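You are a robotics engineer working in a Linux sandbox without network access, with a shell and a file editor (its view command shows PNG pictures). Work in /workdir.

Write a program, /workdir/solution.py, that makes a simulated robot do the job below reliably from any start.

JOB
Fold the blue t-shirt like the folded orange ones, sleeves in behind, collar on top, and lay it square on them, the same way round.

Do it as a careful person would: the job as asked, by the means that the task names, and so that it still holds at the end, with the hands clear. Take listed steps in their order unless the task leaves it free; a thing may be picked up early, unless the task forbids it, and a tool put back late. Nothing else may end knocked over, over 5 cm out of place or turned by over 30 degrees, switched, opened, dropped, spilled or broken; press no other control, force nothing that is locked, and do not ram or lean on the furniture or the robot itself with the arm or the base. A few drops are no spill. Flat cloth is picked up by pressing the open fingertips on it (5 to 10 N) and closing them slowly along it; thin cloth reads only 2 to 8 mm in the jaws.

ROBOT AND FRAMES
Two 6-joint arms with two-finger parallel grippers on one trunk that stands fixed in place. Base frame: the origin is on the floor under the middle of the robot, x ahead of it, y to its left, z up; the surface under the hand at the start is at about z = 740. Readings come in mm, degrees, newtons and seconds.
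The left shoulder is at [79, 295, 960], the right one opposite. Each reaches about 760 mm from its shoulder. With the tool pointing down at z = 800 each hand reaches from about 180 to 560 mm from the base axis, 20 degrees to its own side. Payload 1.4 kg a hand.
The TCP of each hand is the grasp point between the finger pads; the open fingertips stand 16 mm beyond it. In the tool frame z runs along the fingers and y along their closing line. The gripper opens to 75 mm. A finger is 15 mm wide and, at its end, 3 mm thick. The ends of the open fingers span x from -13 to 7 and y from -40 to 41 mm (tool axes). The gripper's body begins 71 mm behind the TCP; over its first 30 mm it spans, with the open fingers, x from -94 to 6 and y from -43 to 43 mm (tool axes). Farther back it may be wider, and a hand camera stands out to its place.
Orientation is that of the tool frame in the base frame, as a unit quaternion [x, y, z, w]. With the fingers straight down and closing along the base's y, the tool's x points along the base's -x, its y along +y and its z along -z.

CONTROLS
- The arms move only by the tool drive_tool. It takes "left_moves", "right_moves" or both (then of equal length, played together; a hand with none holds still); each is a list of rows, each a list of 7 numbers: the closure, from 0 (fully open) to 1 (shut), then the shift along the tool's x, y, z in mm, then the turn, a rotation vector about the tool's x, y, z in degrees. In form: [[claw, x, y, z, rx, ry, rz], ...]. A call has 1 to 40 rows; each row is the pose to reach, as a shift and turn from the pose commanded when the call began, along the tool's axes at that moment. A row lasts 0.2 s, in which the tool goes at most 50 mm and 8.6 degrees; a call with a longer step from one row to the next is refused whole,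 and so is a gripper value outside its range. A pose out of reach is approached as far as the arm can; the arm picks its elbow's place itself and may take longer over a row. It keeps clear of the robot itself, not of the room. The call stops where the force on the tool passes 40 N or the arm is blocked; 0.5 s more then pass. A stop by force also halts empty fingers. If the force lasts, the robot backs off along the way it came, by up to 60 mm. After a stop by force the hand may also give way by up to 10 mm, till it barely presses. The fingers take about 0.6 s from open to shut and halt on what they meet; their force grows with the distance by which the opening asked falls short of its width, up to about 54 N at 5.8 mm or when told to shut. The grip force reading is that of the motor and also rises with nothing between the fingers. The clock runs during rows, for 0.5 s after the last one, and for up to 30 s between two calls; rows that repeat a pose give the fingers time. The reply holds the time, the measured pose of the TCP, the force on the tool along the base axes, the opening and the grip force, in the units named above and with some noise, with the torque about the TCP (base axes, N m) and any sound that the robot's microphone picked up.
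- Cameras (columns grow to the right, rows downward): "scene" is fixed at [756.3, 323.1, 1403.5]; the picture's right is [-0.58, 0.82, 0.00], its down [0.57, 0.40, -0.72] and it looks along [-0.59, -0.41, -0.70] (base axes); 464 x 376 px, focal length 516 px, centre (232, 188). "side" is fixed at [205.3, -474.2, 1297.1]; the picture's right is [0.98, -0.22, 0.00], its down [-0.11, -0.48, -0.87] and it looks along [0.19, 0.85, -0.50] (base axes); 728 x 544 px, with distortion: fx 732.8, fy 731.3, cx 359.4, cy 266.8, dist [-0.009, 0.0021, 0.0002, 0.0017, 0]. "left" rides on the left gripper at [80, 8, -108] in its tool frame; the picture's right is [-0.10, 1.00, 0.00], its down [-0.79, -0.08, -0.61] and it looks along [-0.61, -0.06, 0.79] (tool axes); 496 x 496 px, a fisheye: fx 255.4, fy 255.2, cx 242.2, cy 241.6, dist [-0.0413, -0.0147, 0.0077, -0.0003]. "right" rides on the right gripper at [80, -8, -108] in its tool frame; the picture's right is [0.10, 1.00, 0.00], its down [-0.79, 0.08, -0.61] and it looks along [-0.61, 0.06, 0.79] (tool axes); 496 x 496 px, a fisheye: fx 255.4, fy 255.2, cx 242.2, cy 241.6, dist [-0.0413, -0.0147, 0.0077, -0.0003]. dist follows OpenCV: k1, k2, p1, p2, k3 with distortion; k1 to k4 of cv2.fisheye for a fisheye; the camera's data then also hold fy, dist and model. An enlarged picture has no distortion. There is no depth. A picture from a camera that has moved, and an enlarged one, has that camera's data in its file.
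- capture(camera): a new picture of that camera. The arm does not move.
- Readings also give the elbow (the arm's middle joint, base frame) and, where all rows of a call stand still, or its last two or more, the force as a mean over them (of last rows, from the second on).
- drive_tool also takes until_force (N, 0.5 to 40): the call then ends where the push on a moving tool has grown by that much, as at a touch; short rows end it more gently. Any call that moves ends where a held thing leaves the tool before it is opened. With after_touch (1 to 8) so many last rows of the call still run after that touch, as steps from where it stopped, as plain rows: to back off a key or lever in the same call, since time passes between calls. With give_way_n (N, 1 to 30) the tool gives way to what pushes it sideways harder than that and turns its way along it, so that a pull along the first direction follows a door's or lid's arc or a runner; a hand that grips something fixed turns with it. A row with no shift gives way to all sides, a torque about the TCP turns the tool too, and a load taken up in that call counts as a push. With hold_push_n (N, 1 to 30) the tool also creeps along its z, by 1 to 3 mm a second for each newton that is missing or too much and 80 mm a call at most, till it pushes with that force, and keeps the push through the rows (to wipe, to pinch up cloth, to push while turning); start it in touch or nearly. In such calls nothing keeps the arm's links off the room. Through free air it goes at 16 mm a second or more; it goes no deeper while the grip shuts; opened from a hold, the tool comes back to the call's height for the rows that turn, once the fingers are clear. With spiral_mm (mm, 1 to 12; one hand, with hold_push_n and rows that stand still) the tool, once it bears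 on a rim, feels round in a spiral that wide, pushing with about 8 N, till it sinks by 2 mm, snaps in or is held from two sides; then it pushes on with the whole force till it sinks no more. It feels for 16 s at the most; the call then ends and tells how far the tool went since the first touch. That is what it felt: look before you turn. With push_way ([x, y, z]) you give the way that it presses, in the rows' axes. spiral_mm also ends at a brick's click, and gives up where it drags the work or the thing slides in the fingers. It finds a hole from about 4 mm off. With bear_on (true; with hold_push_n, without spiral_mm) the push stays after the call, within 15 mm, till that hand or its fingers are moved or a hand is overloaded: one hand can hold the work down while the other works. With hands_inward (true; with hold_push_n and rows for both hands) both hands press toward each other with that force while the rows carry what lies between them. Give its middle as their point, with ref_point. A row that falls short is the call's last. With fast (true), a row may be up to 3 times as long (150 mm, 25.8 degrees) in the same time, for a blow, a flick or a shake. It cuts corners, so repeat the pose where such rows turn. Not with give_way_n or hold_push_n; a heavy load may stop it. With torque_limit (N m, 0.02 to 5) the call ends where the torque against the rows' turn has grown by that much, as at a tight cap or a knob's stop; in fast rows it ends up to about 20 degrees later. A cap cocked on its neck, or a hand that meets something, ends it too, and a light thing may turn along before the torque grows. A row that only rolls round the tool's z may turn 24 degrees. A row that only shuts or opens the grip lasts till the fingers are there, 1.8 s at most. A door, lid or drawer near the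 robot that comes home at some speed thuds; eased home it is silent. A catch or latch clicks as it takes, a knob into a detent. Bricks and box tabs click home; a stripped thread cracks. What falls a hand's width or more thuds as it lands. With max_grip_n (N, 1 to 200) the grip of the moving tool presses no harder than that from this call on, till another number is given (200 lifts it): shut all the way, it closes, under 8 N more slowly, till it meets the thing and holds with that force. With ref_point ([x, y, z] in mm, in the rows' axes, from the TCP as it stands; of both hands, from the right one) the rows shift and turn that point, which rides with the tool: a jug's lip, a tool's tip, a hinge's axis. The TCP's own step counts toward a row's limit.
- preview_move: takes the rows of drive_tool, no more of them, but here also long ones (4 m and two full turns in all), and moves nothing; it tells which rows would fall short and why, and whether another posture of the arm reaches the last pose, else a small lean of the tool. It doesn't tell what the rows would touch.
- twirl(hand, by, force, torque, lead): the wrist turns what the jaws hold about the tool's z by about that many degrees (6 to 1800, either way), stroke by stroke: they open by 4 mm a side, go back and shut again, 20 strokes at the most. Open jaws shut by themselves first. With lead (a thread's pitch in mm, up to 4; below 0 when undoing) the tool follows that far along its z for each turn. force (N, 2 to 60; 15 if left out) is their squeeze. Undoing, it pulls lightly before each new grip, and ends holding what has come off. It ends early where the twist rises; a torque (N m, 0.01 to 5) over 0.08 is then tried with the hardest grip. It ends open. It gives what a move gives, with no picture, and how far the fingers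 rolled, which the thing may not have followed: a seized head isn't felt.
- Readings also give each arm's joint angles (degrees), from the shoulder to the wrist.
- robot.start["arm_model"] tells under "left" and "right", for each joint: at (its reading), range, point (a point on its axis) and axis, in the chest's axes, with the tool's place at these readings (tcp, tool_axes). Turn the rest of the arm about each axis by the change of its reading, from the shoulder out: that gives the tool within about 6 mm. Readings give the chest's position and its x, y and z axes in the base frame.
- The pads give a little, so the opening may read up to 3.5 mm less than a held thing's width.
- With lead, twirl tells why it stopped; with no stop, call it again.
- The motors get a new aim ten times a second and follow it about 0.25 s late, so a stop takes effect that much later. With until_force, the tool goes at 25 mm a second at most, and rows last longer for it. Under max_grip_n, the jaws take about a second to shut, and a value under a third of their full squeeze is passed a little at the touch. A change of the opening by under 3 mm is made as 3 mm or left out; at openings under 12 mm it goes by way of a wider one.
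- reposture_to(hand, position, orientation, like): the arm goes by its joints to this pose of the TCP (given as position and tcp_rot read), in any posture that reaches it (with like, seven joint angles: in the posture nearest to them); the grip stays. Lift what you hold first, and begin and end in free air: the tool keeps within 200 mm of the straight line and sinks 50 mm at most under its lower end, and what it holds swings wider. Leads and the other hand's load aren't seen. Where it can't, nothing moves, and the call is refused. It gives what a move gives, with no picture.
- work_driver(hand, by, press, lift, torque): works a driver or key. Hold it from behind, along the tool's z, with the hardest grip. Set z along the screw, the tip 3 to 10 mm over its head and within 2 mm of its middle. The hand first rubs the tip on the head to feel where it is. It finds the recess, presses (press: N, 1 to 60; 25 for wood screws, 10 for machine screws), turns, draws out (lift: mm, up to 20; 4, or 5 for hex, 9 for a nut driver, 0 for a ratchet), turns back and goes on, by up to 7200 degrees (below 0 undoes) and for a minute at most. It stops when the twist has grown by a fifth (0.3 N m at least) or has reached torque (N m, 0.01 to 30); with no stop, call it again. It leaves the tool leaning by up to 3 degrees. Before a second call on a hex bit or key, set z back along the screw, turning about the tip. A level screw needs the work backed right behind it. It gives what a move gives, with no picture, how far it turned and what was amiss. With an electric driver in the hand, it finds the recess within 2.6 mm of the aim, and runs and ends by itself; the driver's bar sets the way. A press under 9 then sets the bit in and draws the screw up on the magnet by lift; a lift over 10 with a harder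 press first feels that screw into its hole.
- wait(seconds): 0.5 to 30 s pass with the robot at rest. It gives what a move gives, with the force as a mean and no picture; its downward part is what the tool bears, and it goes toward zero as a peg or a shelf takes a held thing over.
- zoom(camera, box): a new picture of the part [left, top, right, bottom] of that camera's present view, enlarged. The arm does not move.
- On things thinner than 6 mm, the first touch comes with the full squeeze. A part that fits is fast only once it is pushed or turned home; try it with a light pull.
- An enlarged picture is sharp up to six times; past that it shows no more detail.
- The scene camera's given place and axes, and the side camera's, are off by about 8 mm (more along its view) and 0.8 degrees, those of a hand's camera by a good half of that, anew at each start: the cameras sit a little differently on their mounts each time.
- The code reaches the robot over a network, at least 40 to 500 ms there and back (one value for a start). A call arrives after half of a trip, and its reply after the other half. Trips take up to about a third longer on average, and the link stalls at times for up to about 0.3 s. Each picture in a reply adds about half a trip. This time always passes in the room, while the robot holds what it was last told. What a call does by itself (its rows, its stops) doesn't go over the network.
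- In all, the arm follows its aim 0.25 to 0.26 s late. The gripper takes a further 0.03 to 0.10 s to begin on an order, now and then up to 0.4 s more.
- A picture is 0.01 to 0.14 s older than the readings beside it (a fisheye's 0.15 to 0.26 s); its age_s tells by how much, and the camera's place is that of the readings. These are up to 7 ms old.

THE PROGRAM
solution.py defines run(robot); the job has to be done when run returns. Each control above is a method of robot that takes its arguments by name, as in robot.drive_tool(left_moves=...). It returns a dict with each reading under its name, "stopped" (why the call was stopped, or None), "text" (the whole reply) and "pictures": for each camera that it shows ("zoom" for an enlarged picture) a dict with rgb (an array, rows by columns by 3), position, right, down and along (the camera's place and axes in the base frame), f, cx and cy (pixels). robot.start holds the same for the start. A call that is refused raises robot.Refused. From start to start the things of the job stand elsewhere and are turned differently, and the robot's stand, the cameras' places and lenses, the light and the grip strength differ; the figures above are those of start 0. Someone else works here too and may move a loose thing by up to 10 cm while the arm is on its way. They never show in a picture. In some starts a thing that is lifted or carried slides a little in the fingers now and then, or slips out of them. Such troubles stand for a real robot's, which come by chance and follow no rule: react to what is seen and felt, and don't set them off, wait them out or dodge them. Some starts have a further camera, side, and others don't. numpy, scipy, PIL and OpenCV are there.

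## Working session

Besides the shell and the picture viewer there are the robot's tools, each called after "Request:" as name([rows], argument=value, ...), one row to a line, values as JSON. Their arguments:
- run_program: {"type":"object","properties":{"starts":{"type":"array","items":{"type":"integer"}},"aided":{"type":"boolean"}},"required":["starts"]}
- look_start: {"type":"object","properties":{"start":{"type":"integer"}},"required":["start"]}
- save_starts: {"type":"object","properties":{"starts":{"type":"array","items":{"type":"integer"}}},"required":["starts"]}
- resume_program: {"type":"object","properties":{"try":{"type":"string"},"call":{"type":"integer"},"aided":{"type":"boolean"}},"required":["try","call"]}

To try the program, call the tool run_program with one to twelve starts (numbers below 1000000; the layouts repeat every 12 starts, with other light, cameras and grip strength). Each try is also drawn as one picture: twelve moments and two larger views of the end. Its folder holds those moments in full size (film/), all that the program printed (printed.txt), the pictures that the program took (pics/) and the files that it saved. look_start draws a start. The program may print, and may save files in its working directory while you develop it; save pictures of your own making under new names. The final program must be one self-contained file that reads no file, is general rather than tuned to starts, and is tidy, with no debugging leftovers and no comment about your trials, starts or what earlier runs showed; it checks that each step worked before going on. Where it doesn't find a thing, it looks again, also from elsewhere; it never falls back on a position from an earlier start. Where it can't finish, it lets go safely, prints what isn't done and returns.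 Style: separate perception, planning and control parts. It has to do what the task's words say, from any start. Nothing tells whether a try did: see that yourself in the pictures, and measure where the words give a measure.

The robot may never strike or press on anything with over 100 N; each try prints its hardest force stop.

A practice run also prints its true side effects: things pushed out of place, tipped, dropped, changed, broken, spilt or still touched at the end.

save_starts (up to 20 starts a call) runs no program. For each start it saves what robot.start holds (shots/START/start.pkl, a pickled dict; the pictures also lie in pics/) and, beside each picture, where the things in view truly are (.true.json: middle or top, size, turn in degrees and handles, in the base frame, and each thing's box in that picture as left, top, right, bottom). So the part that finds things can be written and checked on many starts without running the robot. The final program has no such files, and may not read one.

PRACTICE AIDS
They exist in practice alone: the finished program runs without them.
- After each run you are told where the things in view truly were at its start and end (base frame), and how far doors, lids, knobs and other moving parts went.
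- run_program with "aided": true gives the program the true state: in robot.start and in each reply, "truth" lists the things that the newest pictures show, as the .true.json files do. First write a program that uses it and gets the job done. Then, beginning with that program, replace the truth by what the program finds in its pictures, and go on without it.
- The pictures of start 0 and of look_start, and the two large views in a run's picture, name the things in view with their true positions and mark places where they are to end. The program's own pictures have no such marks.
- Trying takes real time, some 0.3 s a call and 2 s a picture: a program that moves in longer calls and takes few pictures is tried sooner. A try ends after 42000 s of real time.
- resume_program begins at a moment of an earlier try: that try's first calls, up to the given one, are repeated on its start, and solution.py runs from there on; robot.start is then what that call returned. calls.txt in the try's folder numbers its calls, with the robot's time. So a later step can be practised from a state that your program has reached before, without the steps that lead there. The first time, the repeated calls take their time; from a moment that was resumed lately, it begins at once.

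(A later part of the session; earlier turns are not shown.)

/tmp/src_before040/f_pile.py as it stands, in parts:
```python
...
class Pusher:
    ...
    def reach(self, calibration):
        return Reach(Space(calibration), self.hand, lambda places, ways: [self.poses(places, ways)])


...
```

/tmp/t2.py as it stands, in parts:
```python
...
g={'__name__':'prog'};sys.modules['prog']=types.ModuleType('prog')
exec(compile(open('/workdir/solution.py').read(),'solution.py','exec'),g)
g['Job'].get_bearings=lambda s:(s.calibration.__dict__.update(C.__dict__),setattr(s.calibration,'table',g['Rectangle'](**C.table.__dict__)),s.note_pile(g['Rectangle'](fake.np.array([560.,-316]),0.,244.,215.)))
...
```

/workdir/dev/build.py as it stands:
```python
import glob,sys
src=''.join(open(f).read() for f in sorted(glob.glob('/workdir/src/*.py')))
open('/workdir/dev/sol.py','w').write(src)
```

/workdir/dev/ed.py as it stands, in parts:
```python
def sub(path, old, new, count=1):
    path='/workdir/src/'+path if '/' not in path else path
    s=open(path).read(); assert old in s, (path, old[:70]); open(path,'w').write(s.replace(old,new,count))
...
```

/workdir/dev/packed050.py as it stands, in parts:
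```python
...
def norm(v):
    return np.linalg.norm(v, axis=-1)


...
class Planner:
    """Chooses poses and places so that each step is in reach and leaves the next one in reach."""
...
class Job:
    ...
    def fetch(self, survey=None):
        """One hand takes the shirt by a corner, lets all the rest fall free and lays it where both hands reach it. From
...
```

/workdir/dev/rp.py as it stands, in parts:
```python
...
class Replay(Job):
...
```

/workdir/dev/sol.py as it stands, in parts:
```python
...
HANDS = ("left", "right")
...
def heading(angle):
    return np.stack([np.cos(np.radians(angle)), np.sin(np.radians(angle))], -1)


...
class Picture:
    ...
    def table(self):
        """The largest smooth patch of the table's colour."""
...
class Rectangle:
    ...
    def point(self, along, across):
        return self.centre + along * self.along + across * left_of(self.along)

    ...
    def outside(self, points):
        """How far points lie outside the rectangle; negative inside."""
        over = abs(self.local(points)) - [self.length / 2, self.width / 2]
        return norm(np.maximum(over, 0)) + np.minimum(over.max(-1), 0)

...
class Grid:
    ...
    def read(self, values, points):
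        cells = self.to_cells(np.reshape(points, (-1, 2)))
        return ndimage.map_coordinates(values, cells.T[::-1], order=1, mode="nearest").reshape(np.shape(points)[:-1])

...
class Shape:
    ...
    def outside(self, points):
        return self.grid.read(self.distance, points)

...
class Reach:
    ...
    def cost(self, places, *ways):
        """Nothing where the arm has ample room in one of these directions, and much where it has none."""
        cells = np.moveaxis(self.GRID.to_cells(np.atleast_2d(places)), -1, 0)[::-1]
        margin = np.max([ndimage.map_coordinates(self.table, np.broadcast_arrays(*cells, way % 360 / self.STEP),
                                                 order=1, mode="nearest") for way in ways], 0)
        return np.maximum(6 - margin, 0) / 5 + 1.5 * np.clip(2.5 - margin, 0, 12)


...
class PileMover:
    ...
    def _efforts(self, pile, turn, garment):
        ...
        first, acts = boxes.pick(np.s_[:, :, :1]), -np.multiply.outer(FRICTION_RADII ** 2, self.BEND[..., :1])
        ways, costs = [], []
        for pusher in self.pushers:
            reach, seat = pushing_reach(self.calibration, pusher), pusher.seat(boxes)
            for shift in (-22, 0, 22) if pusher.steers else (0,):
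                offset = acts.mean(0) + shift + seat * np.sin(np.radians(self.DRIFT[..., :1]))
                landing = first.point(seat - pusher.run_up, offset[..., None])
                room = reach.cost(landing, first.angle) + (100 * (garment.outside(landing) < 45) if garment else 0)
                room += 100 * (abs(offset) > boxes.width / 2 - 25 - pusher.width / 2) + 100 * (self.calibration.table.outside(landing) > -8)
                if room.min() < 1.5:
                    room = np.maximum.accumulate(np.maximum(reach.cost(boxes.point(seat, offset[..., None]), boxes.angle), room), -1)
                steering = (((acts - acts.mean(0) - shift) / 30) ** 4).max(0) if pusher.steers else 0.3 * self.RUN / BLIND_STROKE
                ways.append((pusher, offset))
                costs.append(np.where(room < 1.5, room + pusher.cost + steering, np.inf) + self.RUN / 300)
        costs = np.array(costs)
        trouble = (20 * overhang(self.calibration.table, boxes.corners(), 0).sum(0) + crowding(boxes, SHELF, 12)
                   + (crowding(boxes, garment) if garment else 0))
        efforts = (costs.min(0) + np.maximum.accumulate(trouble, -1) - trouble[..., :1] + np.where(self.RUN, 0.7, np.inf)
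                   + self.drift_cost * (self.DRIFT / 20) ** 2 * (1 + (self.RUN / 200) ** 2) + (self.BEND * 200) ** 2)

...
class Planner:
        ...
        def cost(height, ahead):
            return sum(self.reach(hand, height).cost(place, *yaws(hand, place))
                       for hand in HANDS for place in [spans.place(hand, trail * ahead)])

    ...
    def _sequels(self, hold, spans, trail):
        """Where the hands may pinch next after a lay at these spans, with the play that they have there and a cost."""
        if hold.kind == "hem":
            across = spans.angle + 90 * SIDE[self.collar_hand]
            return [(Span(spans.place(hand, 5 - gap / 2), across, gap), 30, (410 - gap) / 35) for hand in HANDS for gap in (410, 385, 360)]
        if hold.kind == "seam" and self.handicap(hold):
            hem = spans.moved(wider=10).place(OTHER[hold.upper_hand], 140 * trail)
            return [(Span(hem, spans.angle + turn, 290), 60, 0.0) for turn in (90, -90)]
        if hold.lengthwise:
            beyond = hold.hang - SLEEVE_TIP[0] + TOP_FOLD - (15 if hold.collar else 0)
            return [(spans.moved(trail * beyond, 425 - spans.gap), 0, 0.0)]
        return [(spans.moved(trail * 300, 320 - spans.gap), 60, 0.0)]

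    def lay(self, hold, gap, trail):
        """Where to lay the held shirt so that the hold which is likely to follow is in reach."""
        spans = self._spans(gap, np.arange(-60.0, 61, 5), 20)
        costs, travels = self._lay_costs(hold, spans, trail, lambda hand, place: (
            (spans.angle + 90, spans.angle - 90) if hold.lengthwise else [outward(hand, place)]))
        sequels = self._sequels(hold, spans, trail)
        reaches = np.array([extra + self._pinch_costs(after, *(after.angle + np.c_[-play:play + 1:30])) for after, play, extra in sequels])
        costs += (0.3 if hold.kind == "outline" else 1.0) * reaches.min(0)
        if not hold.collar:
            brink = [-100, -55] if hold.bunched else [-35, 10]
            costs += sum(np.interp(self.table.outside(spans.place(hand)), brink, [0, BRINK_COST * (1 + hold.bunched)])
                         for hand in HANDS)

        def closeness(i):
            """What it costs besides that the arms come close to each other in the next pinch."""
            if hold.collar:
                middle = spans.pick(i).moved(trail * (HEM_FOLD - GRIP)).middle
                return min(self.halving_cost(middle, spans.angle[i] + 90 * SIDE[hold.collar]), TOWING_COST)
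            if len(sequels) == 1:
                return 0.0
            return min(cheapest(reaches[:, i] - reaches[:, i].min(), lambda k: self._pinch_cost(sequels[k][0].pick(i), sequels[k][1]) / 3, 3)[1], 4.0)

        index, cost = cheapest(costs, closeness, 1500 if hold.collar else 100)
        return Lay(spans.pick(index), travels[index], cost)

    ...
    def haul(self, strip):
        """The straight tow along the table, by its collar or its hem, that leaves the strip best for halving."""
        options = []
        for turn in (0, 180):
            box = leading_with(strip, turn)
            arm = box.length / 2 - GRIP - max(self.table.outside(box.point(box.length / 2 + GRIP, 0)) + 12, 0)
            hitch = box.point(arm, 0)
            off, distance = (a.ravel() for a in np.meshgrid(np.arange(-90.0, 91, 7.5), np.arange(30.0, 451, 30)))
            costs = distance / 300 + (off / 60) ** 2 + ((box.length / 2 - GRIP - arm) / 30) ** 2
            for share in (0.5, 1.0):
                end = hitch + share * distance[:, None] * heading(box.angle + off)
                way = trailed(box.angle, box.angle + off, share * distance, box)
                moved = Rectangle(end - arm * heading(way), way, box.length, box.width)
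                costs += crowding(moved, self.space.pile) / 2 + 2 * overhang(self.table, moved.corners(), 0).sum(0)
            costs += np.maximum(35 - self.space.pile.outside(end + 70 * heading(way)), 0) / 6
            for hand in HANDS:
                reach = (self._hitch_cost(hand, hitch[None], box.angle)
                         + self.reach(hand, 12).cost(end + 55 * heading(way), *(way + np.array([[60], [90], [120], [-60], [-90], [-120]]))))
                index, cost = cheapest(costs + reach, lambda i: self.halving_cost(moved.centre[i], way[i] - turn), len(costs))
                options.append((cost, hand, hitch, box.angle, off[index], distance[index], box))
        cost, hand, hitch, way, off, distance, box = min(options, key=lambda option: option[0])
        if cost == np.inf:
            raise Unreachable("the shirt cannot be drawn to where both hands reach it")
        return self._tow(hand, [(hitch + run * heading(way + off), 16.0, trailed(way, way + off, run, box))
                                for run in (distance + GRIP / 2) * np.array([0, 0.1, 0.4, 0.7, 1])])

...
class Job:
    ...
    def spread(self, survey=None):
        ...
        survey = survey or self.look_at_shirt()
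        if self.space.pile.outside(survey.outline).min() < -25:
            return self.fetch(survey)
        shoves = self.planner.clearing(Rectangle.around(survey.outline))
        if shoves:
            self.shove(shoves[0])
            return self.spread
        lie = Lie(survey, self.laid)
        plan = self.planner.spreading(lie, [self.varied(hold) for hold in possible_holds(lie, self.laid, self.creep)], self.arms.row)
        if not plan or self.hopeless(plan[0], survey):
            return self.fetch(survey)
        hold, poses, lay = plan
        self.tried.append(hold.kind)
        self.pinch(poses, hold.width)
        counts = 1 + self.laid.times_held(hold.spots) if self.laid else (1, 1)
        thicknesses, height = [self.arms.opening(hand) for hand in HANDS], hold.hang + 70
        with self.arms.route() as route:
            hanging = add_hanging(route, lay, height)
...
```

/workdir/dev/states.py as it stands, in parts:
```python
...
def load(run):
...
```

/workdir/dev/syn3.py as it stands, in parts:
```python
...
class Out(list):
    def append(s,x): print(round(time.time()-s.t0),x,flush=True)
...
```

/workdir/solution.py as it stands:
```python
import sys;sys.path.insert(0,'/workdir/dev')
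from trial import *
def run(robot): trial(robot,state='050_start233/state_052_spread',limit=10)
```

```bash
cd /workdir; grep -v "capture\|zoom" runs/051_start233/log.txt | cut -c1-260 | head -20; sed -n 61,76p runs/050_start233/log.txt | grep ">>" | cut -c1-220
```

```text
>> STEP spread call 52 t 97.1
#54 drive_tool t=99.9 real=2/2 rows=10 {'fast': True} L [427, 104, 1093] F[1, 0, 1] w0.0 R [250, -177, 1119] F[1, 0, 0] w75.1 
>> LOOK 05_spread_orange area 46450 print 6356 cut False centre [605, 14] {'corners': [[510.0, 202.0, 769.0], [422.0, 381.0, 743.0], [257.0, 331.0, 748.0], [356.0, 141.0, 745.0]], 'top_z': 820.0, 'lies_open': 0.2}
>> truth [('blue t-s', [392, 265, 766], None, None), ('folded o', [616, 10, 771], -72.0, 0), ('folded o', [609, 16, 750], -75.0, 0)]
>> pile c[604, 14] a17.7 L242 W219 slip [0, 1]
#58 drive_tool t=103.3 real=1/6 rows=6 {'fast': True} L [281, 279, 1125] F[0, -1, 1] w0.0 R [250, -177, 1120] F[0, -1, -1] w75.1 
>> LOOK 06_spread_blue area 35856 print 0 cut False centre [390, 273] {'top_z': 820.0, 'lies_open': 0.2}
>> shove Pusher(hand='left', width=0, tilt=-12, lean=33, cost=3.0) from c[604, 14] a17.7 L242 W219 to c[640, -60] a21.5 L242 W219 goal c[681, -132] a25.2 L242 W219 [548, 118, 740, 85, -12, -33] [586, 31, 740, 78, -12, -33]
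#64 drive_tool t=138.6 real=9/75 rows=15 {'fast': True} L [540, 152, 752] F[-4, 2, 9] w0.0 R [277, -363, 1121] F[-1, 0, -2] w75.1 
#66 drive_tool t=143.4 real=17/95 rows=20 {'fast': True} L [590, 57, 898] F[6, -2, 1] w0.0 R [277, -362, 1122] F[0, 0, 0] w75.1 
>> TIMEOUT
>> END [{'name': 'blue t-shirt', 'centre': [392.0, 265.0, 766.0], 'corners': [[509.0, 200.0, 769.0], [422.0, 381.0, 743.0], [257.0, 331.0, 748.0], [356.0, 141.0, 745.0]], 'top_z': 820.0, 'own_corners': [[383.0, 206.0, 746.0], [357.0, 253.0, 742.0], [425.0, 256
>> STEP spread call 52 t 97.1
>> LOOK 05_spread_orange area 46375 print 6350 cut False centre [605, 14] {}
>> truth []
>> pile c[604, 13] a18.2 L241 W220 slip [0, 4]
>> LOOK 06_spread_blue area 35693 print 0 cut False centre [390, 273] {}
>> shove Pusher(hand='left', width=0, tilt=-12, lean=33, cost=3.0) from c[604, 13] a18.2 L241 W220 to c[641, -61] a21.9 L241 W220 goal c[682, -133] a25.7 L241 W220 [547, 117, 740, 84, -12, -33] [586, 30, 740, 78, -12, -3
```

```bash
cd /workdir; python3 dev/build.py; cp dev/sol.py solution.py; python3 - <<'E'
import ast,re,collections
s=open('/workdir/solution.py').read();t=ast.parse(s)
names=collections.Counter(re.findall(r'[A-Za-z_]\w*',re.sub(r'""".*?"""|#[^\n]*','',s,flags=re.S)))
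defs=[n.name for n in ast.walk(t) if isinstance(n,(ast.FunctionDef,ast.ClassDef))]+[x.id for n in ast.walk(t) if isinstance(n,ast.Assign) for y in n.targets for x in ast.walk(y) if isinstance(x,ast.Name)]+[x.attr for n in ast.walk(t) if isinstance(n,ast.Assign) for y in n.targets for x in ast.walk(y) if isinstance(x,ast.Attribute)]+[a.asname or a.name for n in t.body if isinstance(n,(ast.Import,ast.ImportFrom)) for a in n.names]
print('once:',sorted({d for d in defs if names[d]==1}))
print('longest line',max(map(len,s.split('\n'))),'lines',s.count('\n'))
E
grep -n -i "DEV\b\|open(\|pickle\|truth\|trial\|debug\|start [0-9]\|earlier\|print(" solution.py | cut -c1-170; sed -n 1,32p solution.py; cat /tmp/t2.py | head -20
```

```text
once: []
longest line 150 lines 2819
2463:                print(f"{step.__name__}: {trouble}")
2629:                print(f"letting go: {trouble}")
2815:        print(f"Gave up: {trouble}")
2817:    print(f"Not done: {job.undone}." if job.undone else "The blue shirt lies folded on the pile.")
2819:        print("Not done: the pile is not back where it stood.")
"""Fold the blue t-shirt like the orange ones and lay it square on their pile."""
import contextlib
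import functools
import itertools
from dataclasses import dataclass, field, replace

import cv2
import numpy as np
from scipy import ndimage, sparse
from scipy.optimize import least_squares
from scipy.sparse.linalg import spsolve
from scipy.spatial.transform import Rotation

# Lengths are in mm and angles in degrees, in the base frame, unless said otherwise.
HANDS = ("left", "right")
SIDE = {"left": 1.0, "right": -1.0}
OTHER = {"left": "right", "right": "left"}
TABLE_Z = 740.0


class Failure(Exception):
    """A step of the job could not be done."""


# ======================================================================================
# Geometry and the arm's kinematics
# ======================================================================================

def unit(v):
    v = np.asarray(v, float)
    return v / np.maximum(np.linalg.norm(v, axis=-1, keepdims=True), 1e-9)

import sys;sys.path.insert(0,'/workdir/dev')
import fake,types,pickle,glob
F=fake.Fake(0);F.verbose=False;F.truth=None;F.start['truth']=None
C=pickle.load(open(sorted(glob.glob('/workdir/runs/048_start180/state*'))[0],'rb'))['calibration']
g={'__name__':'prog'};sys.modules['prog']=types.ModuleType('prog')
exec(compile(open('/workdir/solution.py').read(),'solution.py','exec'),g)
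g['Job'].get_bearings=lambda s:(s.calibration.__dict__.update(C.__dict__),setattr(s.calibration,'table',g['Rectangle'](**C.table.__dict__)),s.note_pile(g['Rectangle'](fake.np.array([560.,-316]),0.,244.,215.)))
g['MAX_STEPS']=2;g['LAST_STEPS']=0
g['run'](F)
```

```bash
cd /tmp/x_start0 && (timeout 200 python3 /tmp/t2.py 2>&1 | tail -5 &) ; cd /tmp; cat > /tmp/t3.py <<'E'
import sys;sys.path.insert(0,'/workdir/dev')
from rp import *
J=Replay('050_start237',32);J.space.pile=J.L['pile'];J.planner=Planner(J.space,J.pile_home);J.stacked=True
print(J.fetch().__name__)
E
timeout 250 python3 /tmp/t3.py 2>&1 | tail -6; awk 'length>132{print FILENAME": "FNR": "length}' /workdir/src/*.py
```

```text
   pinch [415, -260, 781, -60, 0, 0]
spread
/workdir/src/f_pile.py: 183: 140
/workdir/src/f_pile.py: 185: 133
/workdir/src/f_steps.py: 337: 139
/workdir/src/f_steps.py: 352: 139
/workdir/src/f_steps.py: 366: 150
/workdir/src/f_steps.py: 619: 140
/workdir/src/h_job.py: 257: 133
```

```bash
cd /workdir/dev; cp sol.py /tmp/before.py; cat > e_z2.py <<'E'
from ed import *
sub('f_pile.py','''                room += 100 * (abs(offset) > boxes.width / 2 - 25 - pusher.width / 2) + 100 * (self.calibration.table.outside(landing) > -8)
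''','''                room += (100 * (abs(offset) > boxes.width / 2 - 25 - pusher.width / 2)
                         + 100 * (self.calibration.table.outside(landing) > -8))
''')
sub('f_pile.py','''np.maximum.accumulate(np.maximum(reach.cost(boxes.point(seat, offset[..., None]), boxes.angle), room), -1)''','''np.maximum.accumulate(
                        np.maximum(reach.cost(boxes.point(seat, offset[..., None]), boxes.angle), room), -1)''')
sub('f_steps.py','''(410 - gap) / 35) for hand in HANDS''','''(410 - gap) / 35)
                    for hand in HANDS''')
sub('f_steps.py','''np.c_[-play:play + 1:30])) for after''','''np.c_[-play:play + 1:30]))
                            for after''')
sub('f_steps.py','''reaches[:, i].min(), lambda k:''','''reaches[:, i].min(),
                                lambda k:''')
sub('f_steps.py','''cost(end + 55 * heading(way), *(way''','''cost(end + 55 * heading(way),
                                                     *(way''')
sub('h_job.py','''self.laid, self.creep)], self.arms.row)''','''self.laid, self.creep)],
                                      self.arms.row)''')
E
python3 e_z2.py; python3 build.py; python3 -c "
import ast
print(ast.dump(ast.parse(open('/tmp/before.py').read()))==ast.dump(ast.parse(open('sol.py').read())))"; cp sol.py ../solution.py; cp sol.py sol052.py; cd /tmp/x_start0 && timeout 200 python3 /tmp/t2.py 2>&1 | tail -5
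```

```text
True
spread: the shirt is out of reach
Not done: the blue shirt is not folded.
```

Request:
run_program(starts=[240,241,242,243,244,245,246,247,248,249,250,251])

```text
start 240: the program ran to its end; ended at 613 s after 344 calls; force stops 0; side effects: none; picture: runs/052_start240/film.png
truly, at the start (base frame, mm): blue t-shirt middle [490.0, 77.0, 766.0], its own corners (two of the hem, then the upper outer ends) [[435.0, 53.0, 746.0], [461.0, 100.0, 742.0], [500.0, 44.0, 741.0], [487.0, 223.0, 747.0]], the middle of its top edge [529.0, 116.0, 742.0], 20% lying open; folded orange t-shirt middle [559.0, -316.0, 771.0], turned -92.0 degrees; folded orange t-shirt middle [557.0, -315.0, 750.0], turned -95.0 degrees
truly, at the end (base frame, mm): blue t-shirt middle [568.0, -311.0, 795.0], its own corners (two of the hem, then the upper outer ends) [[666.0, -277.0, 794.0], [666.0, -320.0, 787.0], [630.0, -298.0, 804.0], [618.0, -308.0, 799.0]], the middle of its top edge [684.0, -323.0, 787.0], 28% lying open; folded orange t-shirt middle [562.0, -310.0, 771.0], turned -90.0 degrees; folded orange t-shirt middle [559.0, -310.0, 750.0], turned -93.0 degrees
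The blue shirt lies folded on the pile.

start 241: the program ran to its end; ended at 416 s after 210 calls; force stops 0; side effects: none; picture: runs/052_start241/film.png
truly, at the start (base frame, mm): blue t-shirt middle [498.0, 130.0, 766.0], its own corners (two of the hem, then the upper outer ends) [[442.0, 109.0, 746.0], [471.0, 155.0, 742.0], [507.0, 96.0, 741.0], [504.0, 276.0, 747.0]], the middle of its top edge [540.0, 166.0, 742.0], 20% lying open; folded orange t-shirt middle [450.0, -377.0, 771.0], turned -80.0 degrees; folded orange t-shirt middle [450.0, -367.0, 750.0], turned -83.0 degrees
truly, at the end (base frame, mm): blue t-shirt middle [450.0, -372.0, 793.0], its own corners (two of the hem, then the upper outer ends) [[533.0, -300.0, 785.0], [566.0, -416.0, 789.0], [502.0, -339.0, 791.0], [516.0, -411.0, 802.0]], the middle of its top edge [577.0, -363.0, 783.0], 30% lying open; folded orange t-shirt middle [461.0, -369.0, 771.0], turned -84.0 degrees; folded orange t-shirt middle [462.0, -364.0, 750.0], turned -86.0 degrees
The blue shirt lies folded on the pile.

start 242: the program ran to its end; ended at 876 s after 474 calls; force stops 0; side effects: none; picture: runs/052_start242/film.png
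truly, at the start (base frame, mm): blue t-shirt middle [445.0, -49.0, 766.0], its own corners (two of the hem, then the upper outer ends) [[386.0, -50.0, 746.0], [428.0, -17.0, 742.0], [442.0, -84.0, 741.0], [498.0, 87.0, 747.0]], the middle of its top edge [497.0, -29.0, 742.0], 20% lying open; folded orange t-shirt middle [494.0, -412.0, 771.0], turned -107.0 degrees; folded orange t-shirt middle [492.0, -409.0, 750.0], turned -110.0 degrees
truly, at the end (base frame, mm): blue t-shirt middle [473.0, -404.0, 794.0], its own corners (two of the hem, then the upper outer ends) [[601.0, -360.0, 786.0], [560.0, -456.0, 789.0], [534.0, -415.0, 794.0], [515.0, -443.0, 810.0]], the middle of its top edge [589.0, -445.0, 783.0], 29% lying open; folded orange t-shirt middle [482.0, -405.0, 771.0], turned -111.0 degrees; folded orange t-shirt middle [480.0, -403.0, 750.0], turned -113.0 degrees
stack: the folded shirt is out of reach
stack: the folded shirt is out of reach
stack: the folded shirt is out of reach
stack: the folded shirt is out of reach
stack: the folded shirt is out of reach
stack: the folded shirt is out of reach
The blue shirt lies folded on the pile.

start 243: the program ran to its end; ended at 424 s after 224 calls; force stops 0; side effects: none; picture: runs/052_start243/film.png
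truly, at the start (base frame, mm): blue t-shirt middle [553.0, 35.0, 766.0], its own corners (two of the hem, then the upper outer ends) [[507.0, -4.0, 746.0], [518.0, 49.0, 742.0], [572.0, 6.0, 741.0], [508.0, 174.0, 747.0]], the middle of its top edge [580.0, 83.0, 742.0], 20% lying open; folded orange t-shirt middle [443.0, -321.0, 771.0], turned -93.0 degrees; folded orange t-shirt middle [441.0, -320.0, 750.0], turned -96.0 degrees
truly, at the end (base frame, mm): blue t-shirt middle [442.0, -322.0, 794.0], its own corners (two of the hem, then the upper outer ends) [[520.0, -275.0, 798.0], [550.0, -363.0, 791.0], [495.0, -308.0, 787.0], [502.0, -320.0, 788.0]], the middle of its top edge [557.0, -348.0, 790.0], 29% lying open; folded orange t-shirt middle [451.0, -313.0, 771.0], turned -97.0 degrees; folded orange t-shirt middle [448.0, -317.0, 750.0], turned -100.0 degrees
The blue shirt lies folded on the pile.

start 244: the program ran to its end; ended at 2869 s after 1922 calls; force stops 0; side effects: none; picture: runs/052_start244/film.png
truly, at the start (base frame, mm): blue t-shirt middle [459.0, -356.0, 766.0], its own corners (two of the hem, then the upper outer ends) [[419.0, -313.0, 746.0], [472.0, -321.0, 742.0], [431.0, -377.0, 741.0], [596.0, -305.0, 747.0]], the middle of its top edge [509.0, -381.0, 742.0], 20% lying open; folded orange t-shirt middle [141.0, -578.0, 771.0], turned -158.0 degrees; folded orange t-shirt middle [146.0, -572.0, 750.0], turned -161.0 degrees
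truly, at the end (base frame, mm): blue t-shirt middle [148.0, -564.0, 792.0], its own corners (two of the hem, then the upper outer ends) [[187.0, -665.0, 791.0], [131.0, -659.0, 791.0], [146.0, -616.0, 799.0], [166.0, -617.0, 787.0]], the middle of its top edge [161.0, -689.0, 788.0], 31% lying open; folded orange t-shirt middle [156.0, -579.0, 771.0], turned -170.0 degrees; folded orange t-shirt middle [157.0, -574.0, 750.0], turned -171.0 degrees
spread: stopped in row 2 (left hand): the held thing left the tool; the commanded pose is now the measured one
Not done: the blue shirt is not neatly folded.

start 245: the program ran to its end; ended at 3080 s after 1232 calls; force stops 0; side effects: none; picture: runs/052_start245/film.png
truly, at the start (base frame, mm): blue t-shirt middle [392.0, 265.0, 766.0], its own corners (two of the hem, then the upper outer ends) [[383.0, 206.0, 746.0], [357.0, 253.0, 742.0], [425.0, 256.0, 741.0], [266.0, 339.0, 747.0]], the middle of its top edge [380.0, 319.0, 742.0], 20% lying open; folded orange t-shirt middle [611.0, 74.0, 771.0], turned -58.0 degrees; folded orange t-shirt middle [609.0, 73.0, 750.0], turned -61.0 degrees
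truly, at the end (base frame, mm): blue t-shirt middle [610.0, 66.0, 794.0], its own corners (two of the hem, then the upper outer ends) [[705.0, 124.0, 783.0], [738.0, -8.0, 791.0], [684.0, 35.0, 793.0], [650.0, 56.0, 802.0]], the middle of its top edge [715.0, 109.0, 786.0], 28% lying open; folded orange t-shirt middle [609.0, 71.0, 771.0], turned -74.0 degrees; folded orange t-shirt middle [608.0, 68.0, 750.0], turned -76.0 degrees
spread: the arms have no room for this move
spread: the arms have no room for this move
spread: a pinch came up empty
The blue shirt lies folded on the pile.

start 246: the program ran to its end; ended at 359 s after 220 calls; force stops 0; side effects: none; picture: runs/052_start246/film.png
truly, at the start (base frame, mm): blue t-shirt middle [551.0, -87.0, 766.0], its own corners (two of the hem, then the upper outer ends) [[498.0, -113.0, 746.0], [521.0, -65.0, 742.0], [563.0, -119.0, 741.0], [541.0, 59.0, 747.0]], the middle of its top edge [589.0, -46.0, 742.0], 20% lying open; folded orange t-shirt middle [536.0, -461.0, 771.0], turned -105.0 degrees; folded orange t-shirt middle [534.0, -460.0, 750.0], turned -108.0 degrees
truly, at the end (base frame, mm): blue t-shirt middle [530.0, -447.0, 793.0], its own corners (two of the hem, then the upper outer ends) [[639.0, -431.0, 789.0], [643.0, -514.0, 788.0], [581.0, -438.0, 786.0], [573.0, -510.0, 799.0]], the middle of its top edge [649.0, -467.0, 783.0], 28% lying open; folded orange t-shirt middle [531.0, -441.0, 771.0], turned -101.0 degrees; folded orange t-shirt middle [528.0, -446.0, 750.0], turned -104.0 degrees
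The blue shirt lies folded on the pile.

start 247: the program ran to its end; ended at 356 s after 206 calls; force stops 0; side effects: none; picture: runs/052_start247/film.png
truly, at the start (base frame, mm): blue t-shirt middle [427.0, 49.0, 766.0], its own corners (two of the hem, then the upper outer ends) [[373.0, 24.0, 746.0], [397.0, 72.0, 742.0], [438.0, 16.0, 741.0], [419.0, 195.0, 747.0]], the middle of its top edge [465.0, 89.0, 742.0], 20% lying open; folded orange t-shirt middle [416.0, -426.0, 771.0], turned -103.0 degrees; folded orange t-shirt middle [415.0, -426.0, 750.0], turned -106.0 degrees
truly, at the end (base frame, mm): blue t-shirt middle [416.0, -414.0, 794.0], its own corners (two of the hem, then the upper outer ends) [[515.0, -428.0, 786.0], [506.0, -475.0, 783.0], [460.0, -398.0, 789.0], [457.0, -472.0, 805.0]], the middle of its top edge [529.0, -462.0, 784.0], 28% lying open; folded orange t-shirt middle [425.0, -416.0, 771.0], turned -111.0 degrees; folded orange t-shirt middle [423.0, -412.0, 750.0], turned -113.0 degrees
The blue shirt lies folded on the pile.

start 248: the program ran to its end; ended at 3323 s after 1641 calls; force stops 0; side effects: none; picture: runs/052_start248/film.png
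truly, at the start (base frame, mm): blue t-shirt middle [281.0, -335.0, 766.0], its own corners (two of the hem, then the upper outer ends) [[235.0, -296.0, 746.0], [289.0, -298.0, 742.0], [256.0, -359.0, 741.0], [410.0, -266.0, 747.0]], the middle of its top edge [333.0, -352.0, 742.0], 20% lying open
truly, at the end (base frame, mm): blue t-shirt middle [109.0, -701.0, 795.0], its own corners (two of the hem, then the upper outer ends) [[238.0, -710.0, 794.0], [197.0, -798.0, 786.0], [161.0, -755.0, 793.0], [154.0, -727.0, 797.0]], the middle of its top edge [203.0, -764.0, 802.0], 27% lying open; folded orange t-shirt middle [127.0, -704.0, 771.0], turned -125.0 degrees; folded orange t-shirt middle [132.0, -702.0, 750.0], turned -129.0 degrees
stack: the arms have no room for this move
stack: right hand would fall short: row 13, 14, 15 (row 13: joint 6 at its end (1 is at the shoulder); short by 4.0 mm and 0.0 degrees; another posture of the arm reaches the last pose)
Not done: the blue shirt is not neatly folded.

start 249: the program ran to its end; ended at 627 s after 362 calls; force stops 0; side effects: none; picture: runs/052_start249/film.png
truly, at the start (base frame, mm): blue t-shirt middle [520.0, 70.0, 766.0], its own corners (two of the hem, then the upper outer ends) [[461.0, 64.0, 746.0], [500.0, 101.0, 742.0], [520.0, 35.0, 741.0], [562.0, 210.0, 747.0]], the middle of its top edge [570.0, 95.0, 742.0], 20% lying open; folded orange t-shirt middle [512.0, -353.0, 771.0], turned -114.0 degrees; folded orange t-shirt middle [511.0, -345.0, 750.0], turned -116.0 degrees
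truly, at the end (base frame, mm): blue t-shirt middle [470.0, -336.0, 797.0], its own corners (two of the hem, then the upper outer ends) [[546.0, -312.0, 795.0], [570.0, -394.0, 786.0], [519.0, -363.0, 803.0], [537.0, -363.0, 812.0]], the middle of its top edge [597.0, -358.0, 782.0], 28% lying open; folded orange t-shirt middle [481.0, -345.0, 771.0], turned -99.0 degrees; folded orange t-shirt middle [482.0, -354.0, 750.0], turned -104.0 degrees
The blue shirt lies folded on the pile.

start 250: the program ran to its end; ended at 404 s after 222 calls; force stops 0; side effects: none; picture: runs/052_start250/film.png
truly, at the start (base frame, mm): blue t-shirt middle [499.0, 90.0, 766.0], its own corners (two of the hem, then the upper outer ends) [[454.0, 50.0, 746.0], [464.0, 103.0, 742.0], [519.0, 61.0, 741.0], [452.0, 228.0, 747.0]], the middle of its top edge [525.0, 139.0, 742.0], 20% lying open; folded orange t-shirt middle [469.0, -330.0, 771.0], turned -65.0 degrees; folded orange t-shirt middle [466.0, -327.0, 750.0], turned -68.0 degrees
truly, at the end (base frame, mm): blue t-shirt middle [458.0, -335.0, 795.0], its own corners (two of the hem, then the upper outer ends) [[508.0, -236.0, 788.0], [601.0, -337.0, 786.0], [566.0, -310.0, 783.0], [487.0, -313.0, 787.0]], the middle of its top edge [551.0, -272.0, 783.0], 28% lying open; folded orange t-shirt middle [469.0, -330.0, 771.0], turned -65.0 degrees; folded orange t-shirt middle [466.0, -327.0, 750.0], turned -68.0 degrees
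The blue shirt lies folded on the pile.

start 251: the program ran to its end; ended at 717 s after 332 calls; force stops 0; side effects: none; picture: runs/052_start251/film.png
truly, at the start (base frame, mm): blue t-shirt middle [500.0, 82.0, 766.0], its own corners (two of the hem, then the upper outer ends) [[446.0, 57.0, 746.0], [470.0, 105.0, 742.0], [511.0, 49.0, 741.0], [493.0, 228.0, 747.0]], the middle of its top edge [539.0, 122.0, 742.0], 20% lying open; folded orange t-shirt middle [569.0, -292.0, 771.0], turned -111.0 degrees
truly, at the end (base frame, mm): blue t-shirt middle [545.0, -281.0, 794.0], its own corners (two of the hem, then the upper outer ends) [[660.0, -229.0, 790.0], [663.0, -326.0, 790.0], [616.0, -292.0, 799.0], [585.0, -262.0, 793.0]], the middle of its top edge [657.0, -316.0, 797.0], 29% lying open; folded orange t-shirt middle [546.0, -281.0, 771.0], turned -99.0 degrees; folded orange t-shirt middle [545.0, -285.0, 750.0], turned -102.0 degrees
The blue shirt lies folded on the pile.
```

```bash
cd /workdir; cmp solution.py dev/sol052.py && echo same; ls runs/052_start244/film; ls runs/052_start244/pics | wc -l; ls runs/052_start244/pics | sort -n | tail -8; ls runs/052_start241/pics | sort -n | tail -8; cat runs/052_start241/pics/$(ls runs/052_start241/pics | grep json | sort -n | tail -1)
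```

```text
same
00_0s.png
01_77s.png
02_143s.png
03_269s.png
04_425s.png
05_669s.png
06_975s.png
07_1201s.png
08_1476s.png
09_1924s.png
10_2367s.png
11_2869s.png
1252
1984_right.json
1984_right.png
1985_zoom.json
1985_zoom.png
1988_right.json
1988_right.png
1989_zoom.json
1989_zoom.png
234_right.json
234_right.png
235_zoom.json
235_zoom.png
238_right.json
238_right.png
239_zoom.json
239_zoom.png
{"position": [108.0, -320.7, 1142.3], "right": [0.0986, 0.9919, -0.0803], "down": [0.3425, 0.042, 0.9386], "along": [0.9343, -0.12, -0.3356], "f": 561.0, "cx": 265.2, "cy": 572.5, "age_s": 0.177}
```

View /workdir/runs/052_start244/film.png

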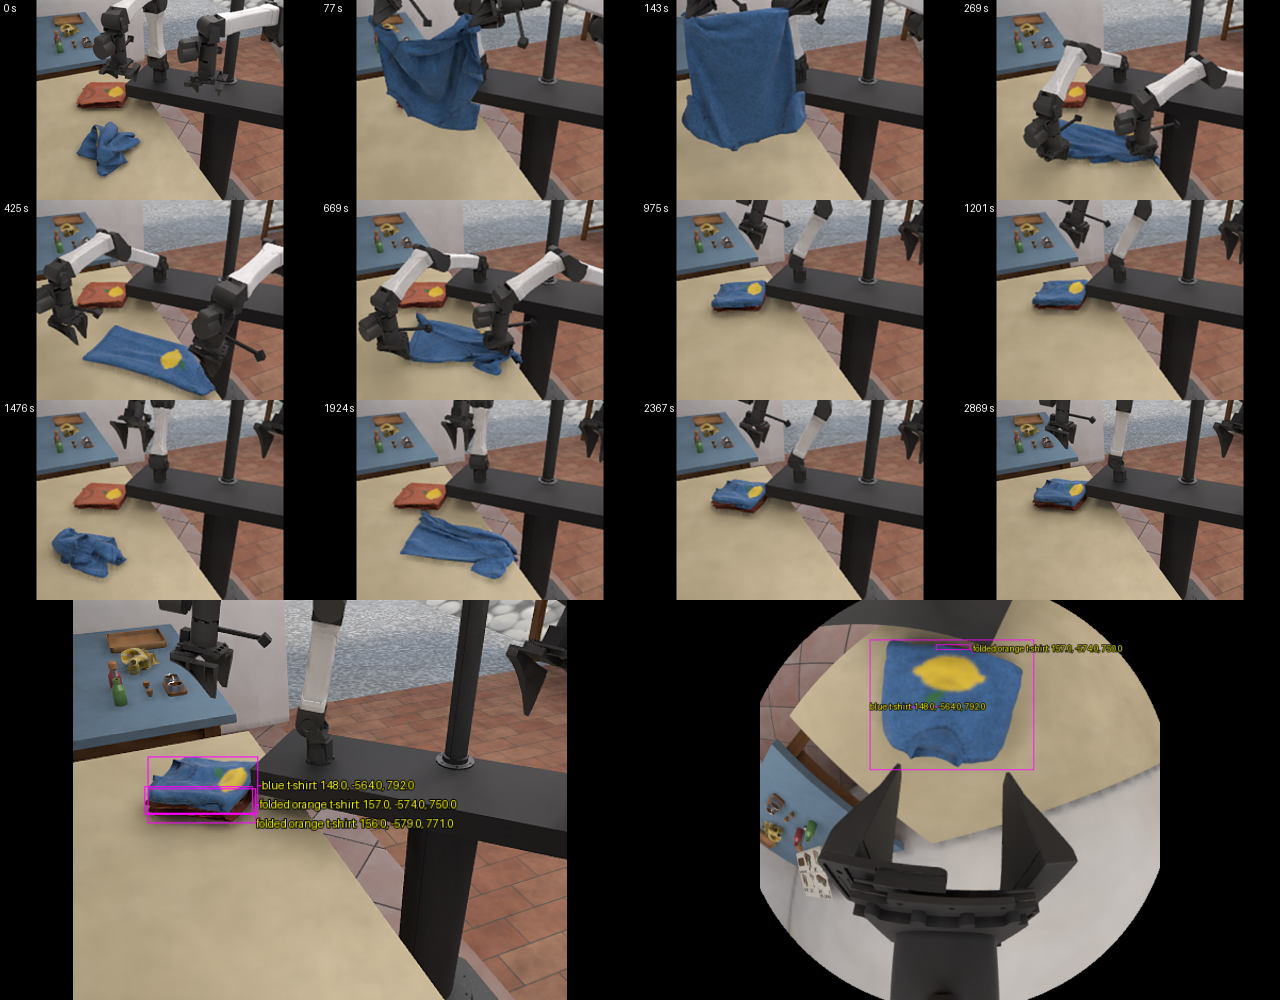

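```bash
cd /workdir; cat > dev/endview.py <<'E'
import glob,json,numpy as np,cv2
from scipy import ndimage
T=[]
TR={240:([568,-311],[684,-323],[562,-310],-90,[559,-316],-92),241:([450,-372],[577,-363],[461,-369],-84,[450,-377],-80),242:([473,-404],[589,-445],[482,-405],-111,[494,-412],-107),243:([442,-322],[557,-348],[451,-313],-97,[443,-321],-93),244:([148,-564],[161,-689],[156,-579],-170,[141,-578],-158),245:([610,66],[715,109],[609,71],-74,[611,74],-58),246:([530,-447],[649,-467],[531,-441],-101,[536,-461],-105),247:([416,-414],[529,-462],[425,-416],-111,[416,-426],-103),248:([109,-701],[203,-764],[127,-704],-125,None,None),249:([470,-336],[597,-358],[481,-345],-99,[512,-353],-114),250:([458,-335],[551,-272],[469,-330],-65,[469,-330],-65),251:([545,-281],[657,-316],[546,-281],-99,[569,-292],-111)}
for st in range(240,252):
    f=sorted(glob.glob(f'runs/052_start{st}/pics/*_zoom.png'),key=lambda s:int(s.split('/')[-1].split('_')[0]))[-1]
    im=cv2.imread(f);c=json.load(open(f[:-3]+'json'));b,n,p,yaw,h,hy=TR[st];a=np.radians(yaw+90);A=np.array([np.cos(a),np.sin(a)]);L=np.array([-A[1],A[0]])
    u,v=np.meshgrid(np.arange(210,-210,-1.),np.arange(210,-210,-1.),indexing='ij')
    P=np.dstack([np.array(p)+u[...,None]*A+v[...,None]*L,np.full(u.shape,795.)])-c['position']
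    z=P@c['along'];t=cv2.remap(im,(c['cx']+c['f']*(P@c['right'])/z).astype('f4'),(c['cy']+c['f']*(P@c['down'])/z).astype('f4'),cv2.INTER_LINEAR)
    m=t[...,0].astype(int)>t[...,2]+25.;l,k=ndimage.label(m);m=l==1+np.argmax(np.bincount(l.ravel())[1:])
    r=cv2.minAreaRect(np.argwhere(m)[:,::-1].astype('f4'));cv2.polylines(t,[cv2.boxPoints(r).astype(int)],True,(255,255,255))
    loc=lambda q:np.round([(np.array(q)-p)@A,(np.array(q)-p)@L])
    print(st,'box',np.round(sorted(r[1])),'middle',loc(b),'neck',loc(n),'pile moved',h and (round(np.hypot(*(np.array(p)-h))),yaw-hy))
    cv2.putText(t,str(st),(5,20),0,.7,(0,0,255),2);T.append(t)
cv2.imwrite('/tmp/end.png',np.vstack([np.hstack(T[i:i+4]) for i in (0,4,8)]))
E
python3 dev/endview.py
```

```text
240 box [239. 284.] middle [ 6. -1.] neck [122. -13.] pile moved (7, 2)
241 box [242. 253.] middle [-11.  -2.] neck [116.  -6.] pile moved (14, -4)
242 box [224. 241.] middle [-9. -2.] neck [114.   1.] pile moved (14, -4)
243 box [247. 262.] middle [ -8. -10.] neck [109. -22.] pile moved (11, -4)
244 box [260. 273.] middle [-16.  -5.] neck [109. -14.] pile moved (15, -12)
245 box [244. 244.] middle [-0. -5.] neck [112.   7.] pile moved (4, -16)
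246 box [216. 245.] middle [ 0. -6.] neck [121.  -3.] pile moved (21, 4)
247 box [205. 220.] middle [-9. -1.] neck [114.  -6.] pile moved (13, -8)
248 box [215. 231.] middle [-16.  -8.] neck [97. -6.] pile moved None
249 box [226. 262.] middle [-12.   7.] neck [117.   5.] pile moved (32, 15)
250 box [243. 253.] middle [-12.   0.] neck [99. 18.] pile moved (0, 0)
251 box [231. 255.] middle [-1. -0.] neck [115. -17.] pile moved (25, 12)
```

View /tmp/end.png

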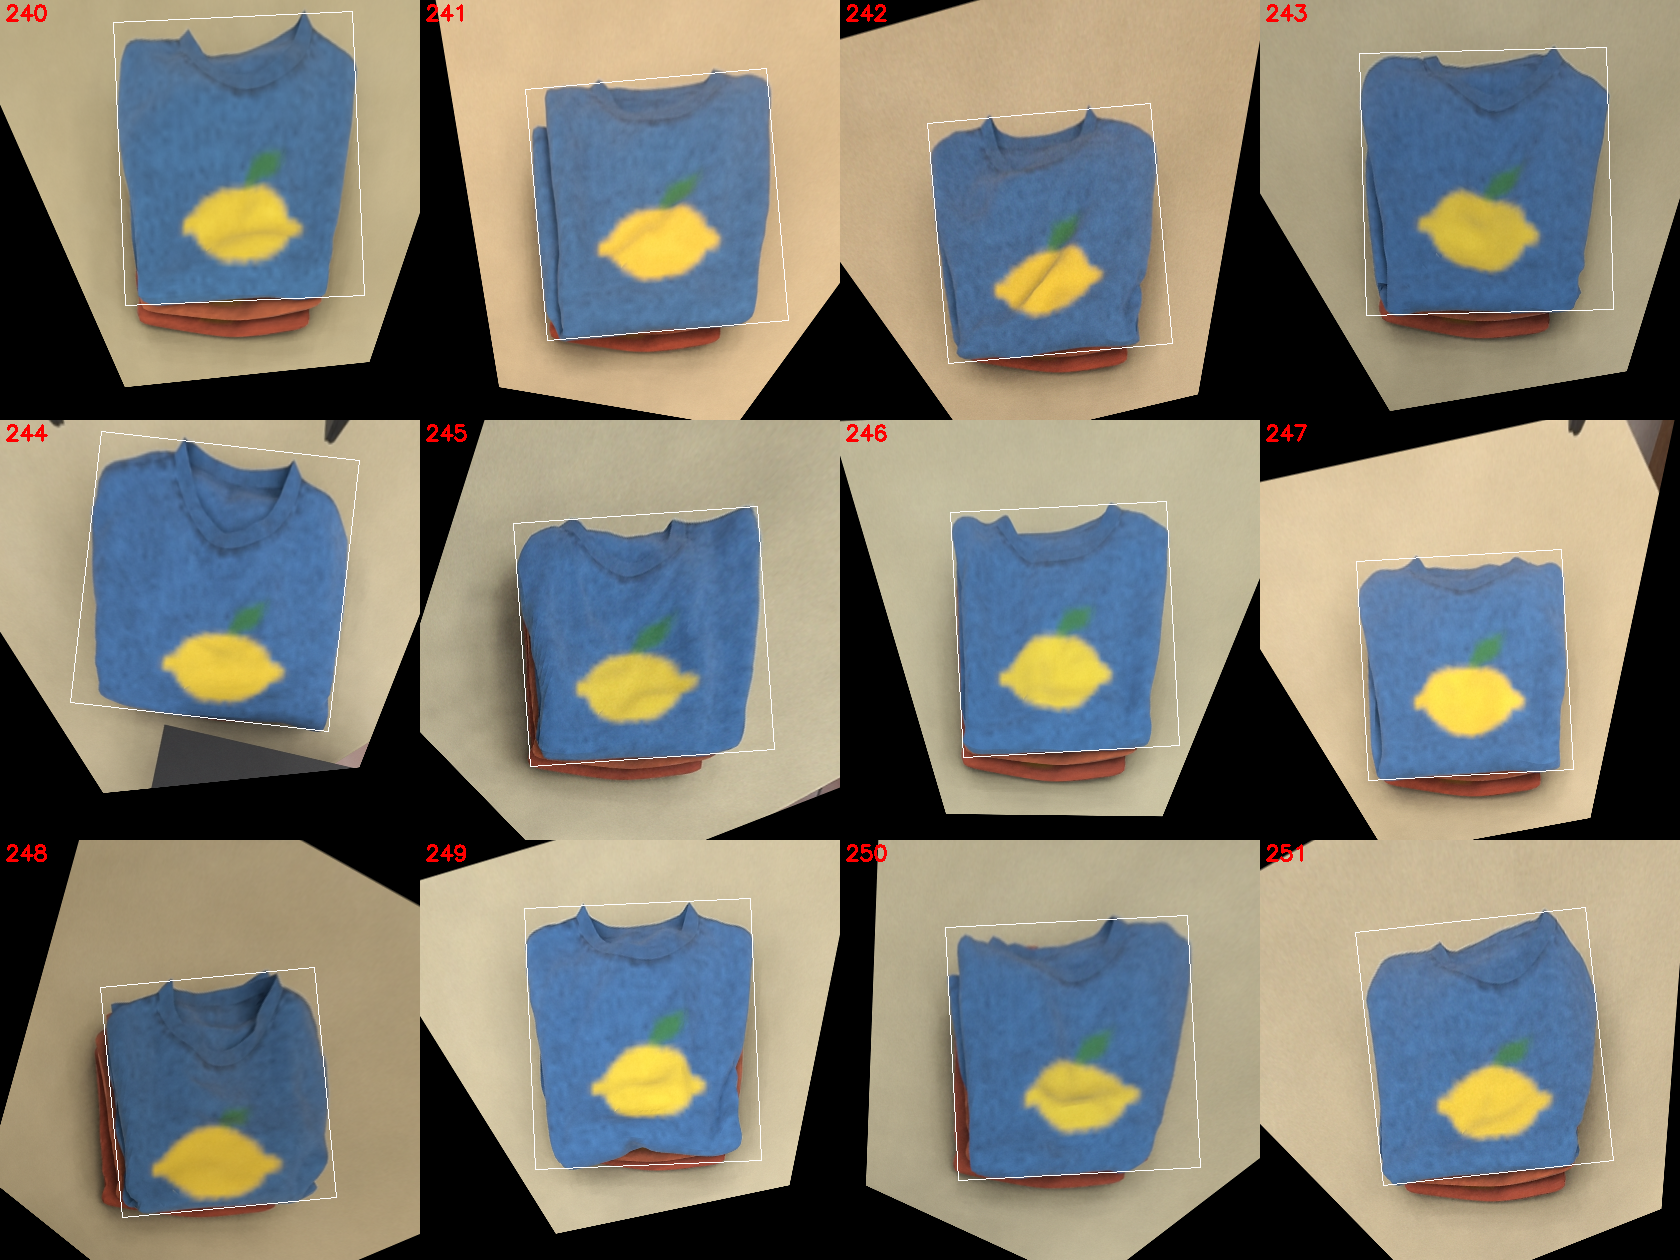

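```bash
cd /workdir; cat > dev/endview2.py <<'E'
import glob,json,numpy as np,cv2,re
from scipy import ndimage
from scipy.spatial.transform import Rotation as R
exec([l for l in open('dev/endview.py') if l.startswith('TR=')][0])
for st in range(240,252):
    f=sorted(glob.glob(f'runs/052_start{st}/pics/*_zoom.png'),key=lambda s:int(s.split('/')[-1].split('_')[0]))[-1]
    im=cv2.imread(f);c=json.load(open(f[:-3]+'json'));b,n,p,yaw,h,hy=TR[st];a=np.radians(yaw+90);A=np.array([np.cos(a),np.sin(a)]);L=np.array([-A[1],A[0]])
    m=cv2.GaussianBlur(im[...,0].astype('f4')-im[...,2],(0,0),1)>15;l,k=ndimage.label(m);m=ndimage.binary_fill_holes(l==1+np.argmax(np.bincount(l.ravel())[1:]))
    q=max(cv2.findContours(m.astype('u1'),0,1)[0],key=len)[:,0];o=np.array(c['position'])
    D=np.c_[(q-[c['cx'],c['cy']])/c['f'],np.ones(len(q))]@np.array([c['right'],c['down'],c['along']])
    for _ in range(6):
        P=(o+D*((792-o[2])/D[:,2:]))[:,:2];M=cv2.moments(P.astype('f4'));g=np.array([M['m10'],M['m01']])/M['m00']
        u,v=np.r_[g,792]-o,np.r_[b,792]-o;D=R.from_rotvec(np.cross(u,v)/np.linalg.norm(u)/np.linalg.norm(v)).apply(D)
    Q=np.c_[(P-p)@A,(P-p)@L];B=cv2.boxPoints(cv2.minAreaRect(Q.astype('f4')));e=sorted([B[1]-B[0],B[2]-B[1]],key=lambda e:-abs(e[0]))
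    print(st,'LxW',np.round(np.linalg.norm(e,axis=1)),'edges vs pile (fold,right,collar,left)',np.round(np.r_[-Q.min(0),Q.max(0)]-[122,107.5,122,107.5]))
E
python3 dev/endview2.py; tail -42 runs/052_start244/calls.txt | awk '{printf "%s:%s:%s ", $1,$2,substr($4,1,3)}'; echo; grep -n "PILES=" dev/kit.py | cut -c1-400; python3 - <<'E'
import glob,json
F=sorted(glob.glob('/workdir/runs/052_start244/pics/*_zoom.json'),key=lambda s:int(s.split('/')[-1].split('_')[0]))
print([(f.split('/')[-1].split('_')[0],[round(x) for x in json.load(open(f))['position'][:2]]) for f in F[-100::4]])
E
```

```text
240 LxW [258. 226.] edges vs pile (fold,right,collar,left) [-1.  6. 22.  4.]
241 LxW [245. 230.] edges vs pile (fold,right,collar,left) [18.  7. -6.  7.]
242 LxW [251. 232.] edges vs pile (fold,right,collar,left) [14. 11.  2.  5.]
243 LxW [240. 235.] edges vs pile (fold,right,collar,left) [ 6. 24. -7. -4.]
244 LxW [243. 244.] edges vs pile (fold,right,collar,left) [19. 19. -6.  6.]
245 LxW [247. 245.] edges vs pile (fold,right,collar,left) [ 3. 15.  9. 13.]
246 LxW [248. 218.] edges vs pile (fold,right,collar,left) [-1.  8.  9. -5.]
247 LxW [240. 218.] edges vs pile (fold,right,collar,left) [  8.  -0. -11.   3.]
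248 LxW [245. 223.] edges vs pile (fold,right,collar,left) [19. 13. -5. -0.]
249 LxW [248. 220.] edges vs pile (fold,right,collar,left) [ 18.  -7. -11.  12.]
250 LxW [243. 232.] edges vs pile (fold,right,collar,left) [ 14.   7. -10.  10.]
251 LxW [259. 234.] edges vs pile (fold,right,collar,left) [11.  7. 22. 12.]
1881:2816.8:pre 1882:2818.3:dri 1883:2818.5:cap 1884:2819.1:zoo 1885:2821.1:pre 1886:2824.6:dri 1887:2824.8:pre 1888:2828.3:dri 1889:2828.6:pre 1890:2830.9:dri 1891:2831.0:cap 1892:2831.6:zoo 1893:2832.2:pre 1894:2833.7:dri 1895:2833.8:cap 1896:2834.4:zoo 1897:2836.6:pre 1898:2840.1:dri 1899:2840.3:pre 1900:2843.8:dri 1901:2844.0:pre 1902:2846.2:dri 1903:2846.4:cap 1904:2847.0:zoo 1905:2847.5:pre 1906:2849.0:dri 1907:2849.2:cap 1908:2849.8:zoo 1909:2851.7:pre 1910:2855.2:dri 1911:2855.4:pre 1912:2858.9:dri 1913:2859.1:pre 1914:2861.4:dri 1915:2861.6:cap 1916:2862.2:zoo 1917:2862.7:pre 1918:2864.2:dri 1919:2864.4:cap 1920:2864.9:zoo 1921:2866.9:pre 1922:2868.4:dri 
6:PILES={k:((v[0],v[1],771),v[2]) for k,v in enumerate([(560,-316,-92),(450,-377,-80),(494,-412,-107),(443,-321,-93),(141,-578,-158),(611,74,-58),(536,-462,-105),(416,-426,-103),(109,-698,-122),(512,-353,-114),(469,-330,-65),(569,-292,-111)])}
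[('1399', [178, -295]), ('1425', [173, -269]), ('1460', [177, -300]), ('1486', [172, -266]), ('1510', [149, 248]), ('1525', [161, -241]), ('1549', [97, -300]), ('1569', [92, -322]), ('1589', [75, -370]), ('1610', [89, -431]), ('1634', [89, -433]), ('1658', [88, -431]), ('1682', [88, -433]), ('1707', [87, -434]), ('1731', [91, -432]), ('1755', [88, -432]), ('1779', [91, -434]), ('1804', [89, -433]), ('1828', [89, -433]), ('1852', [89, -433]), ('1876', [88, -430]), ('1900', [89, -431]), ('1925', [91, -431]), ('1949', [87, -432]), ('1973', [89, -431])]
```

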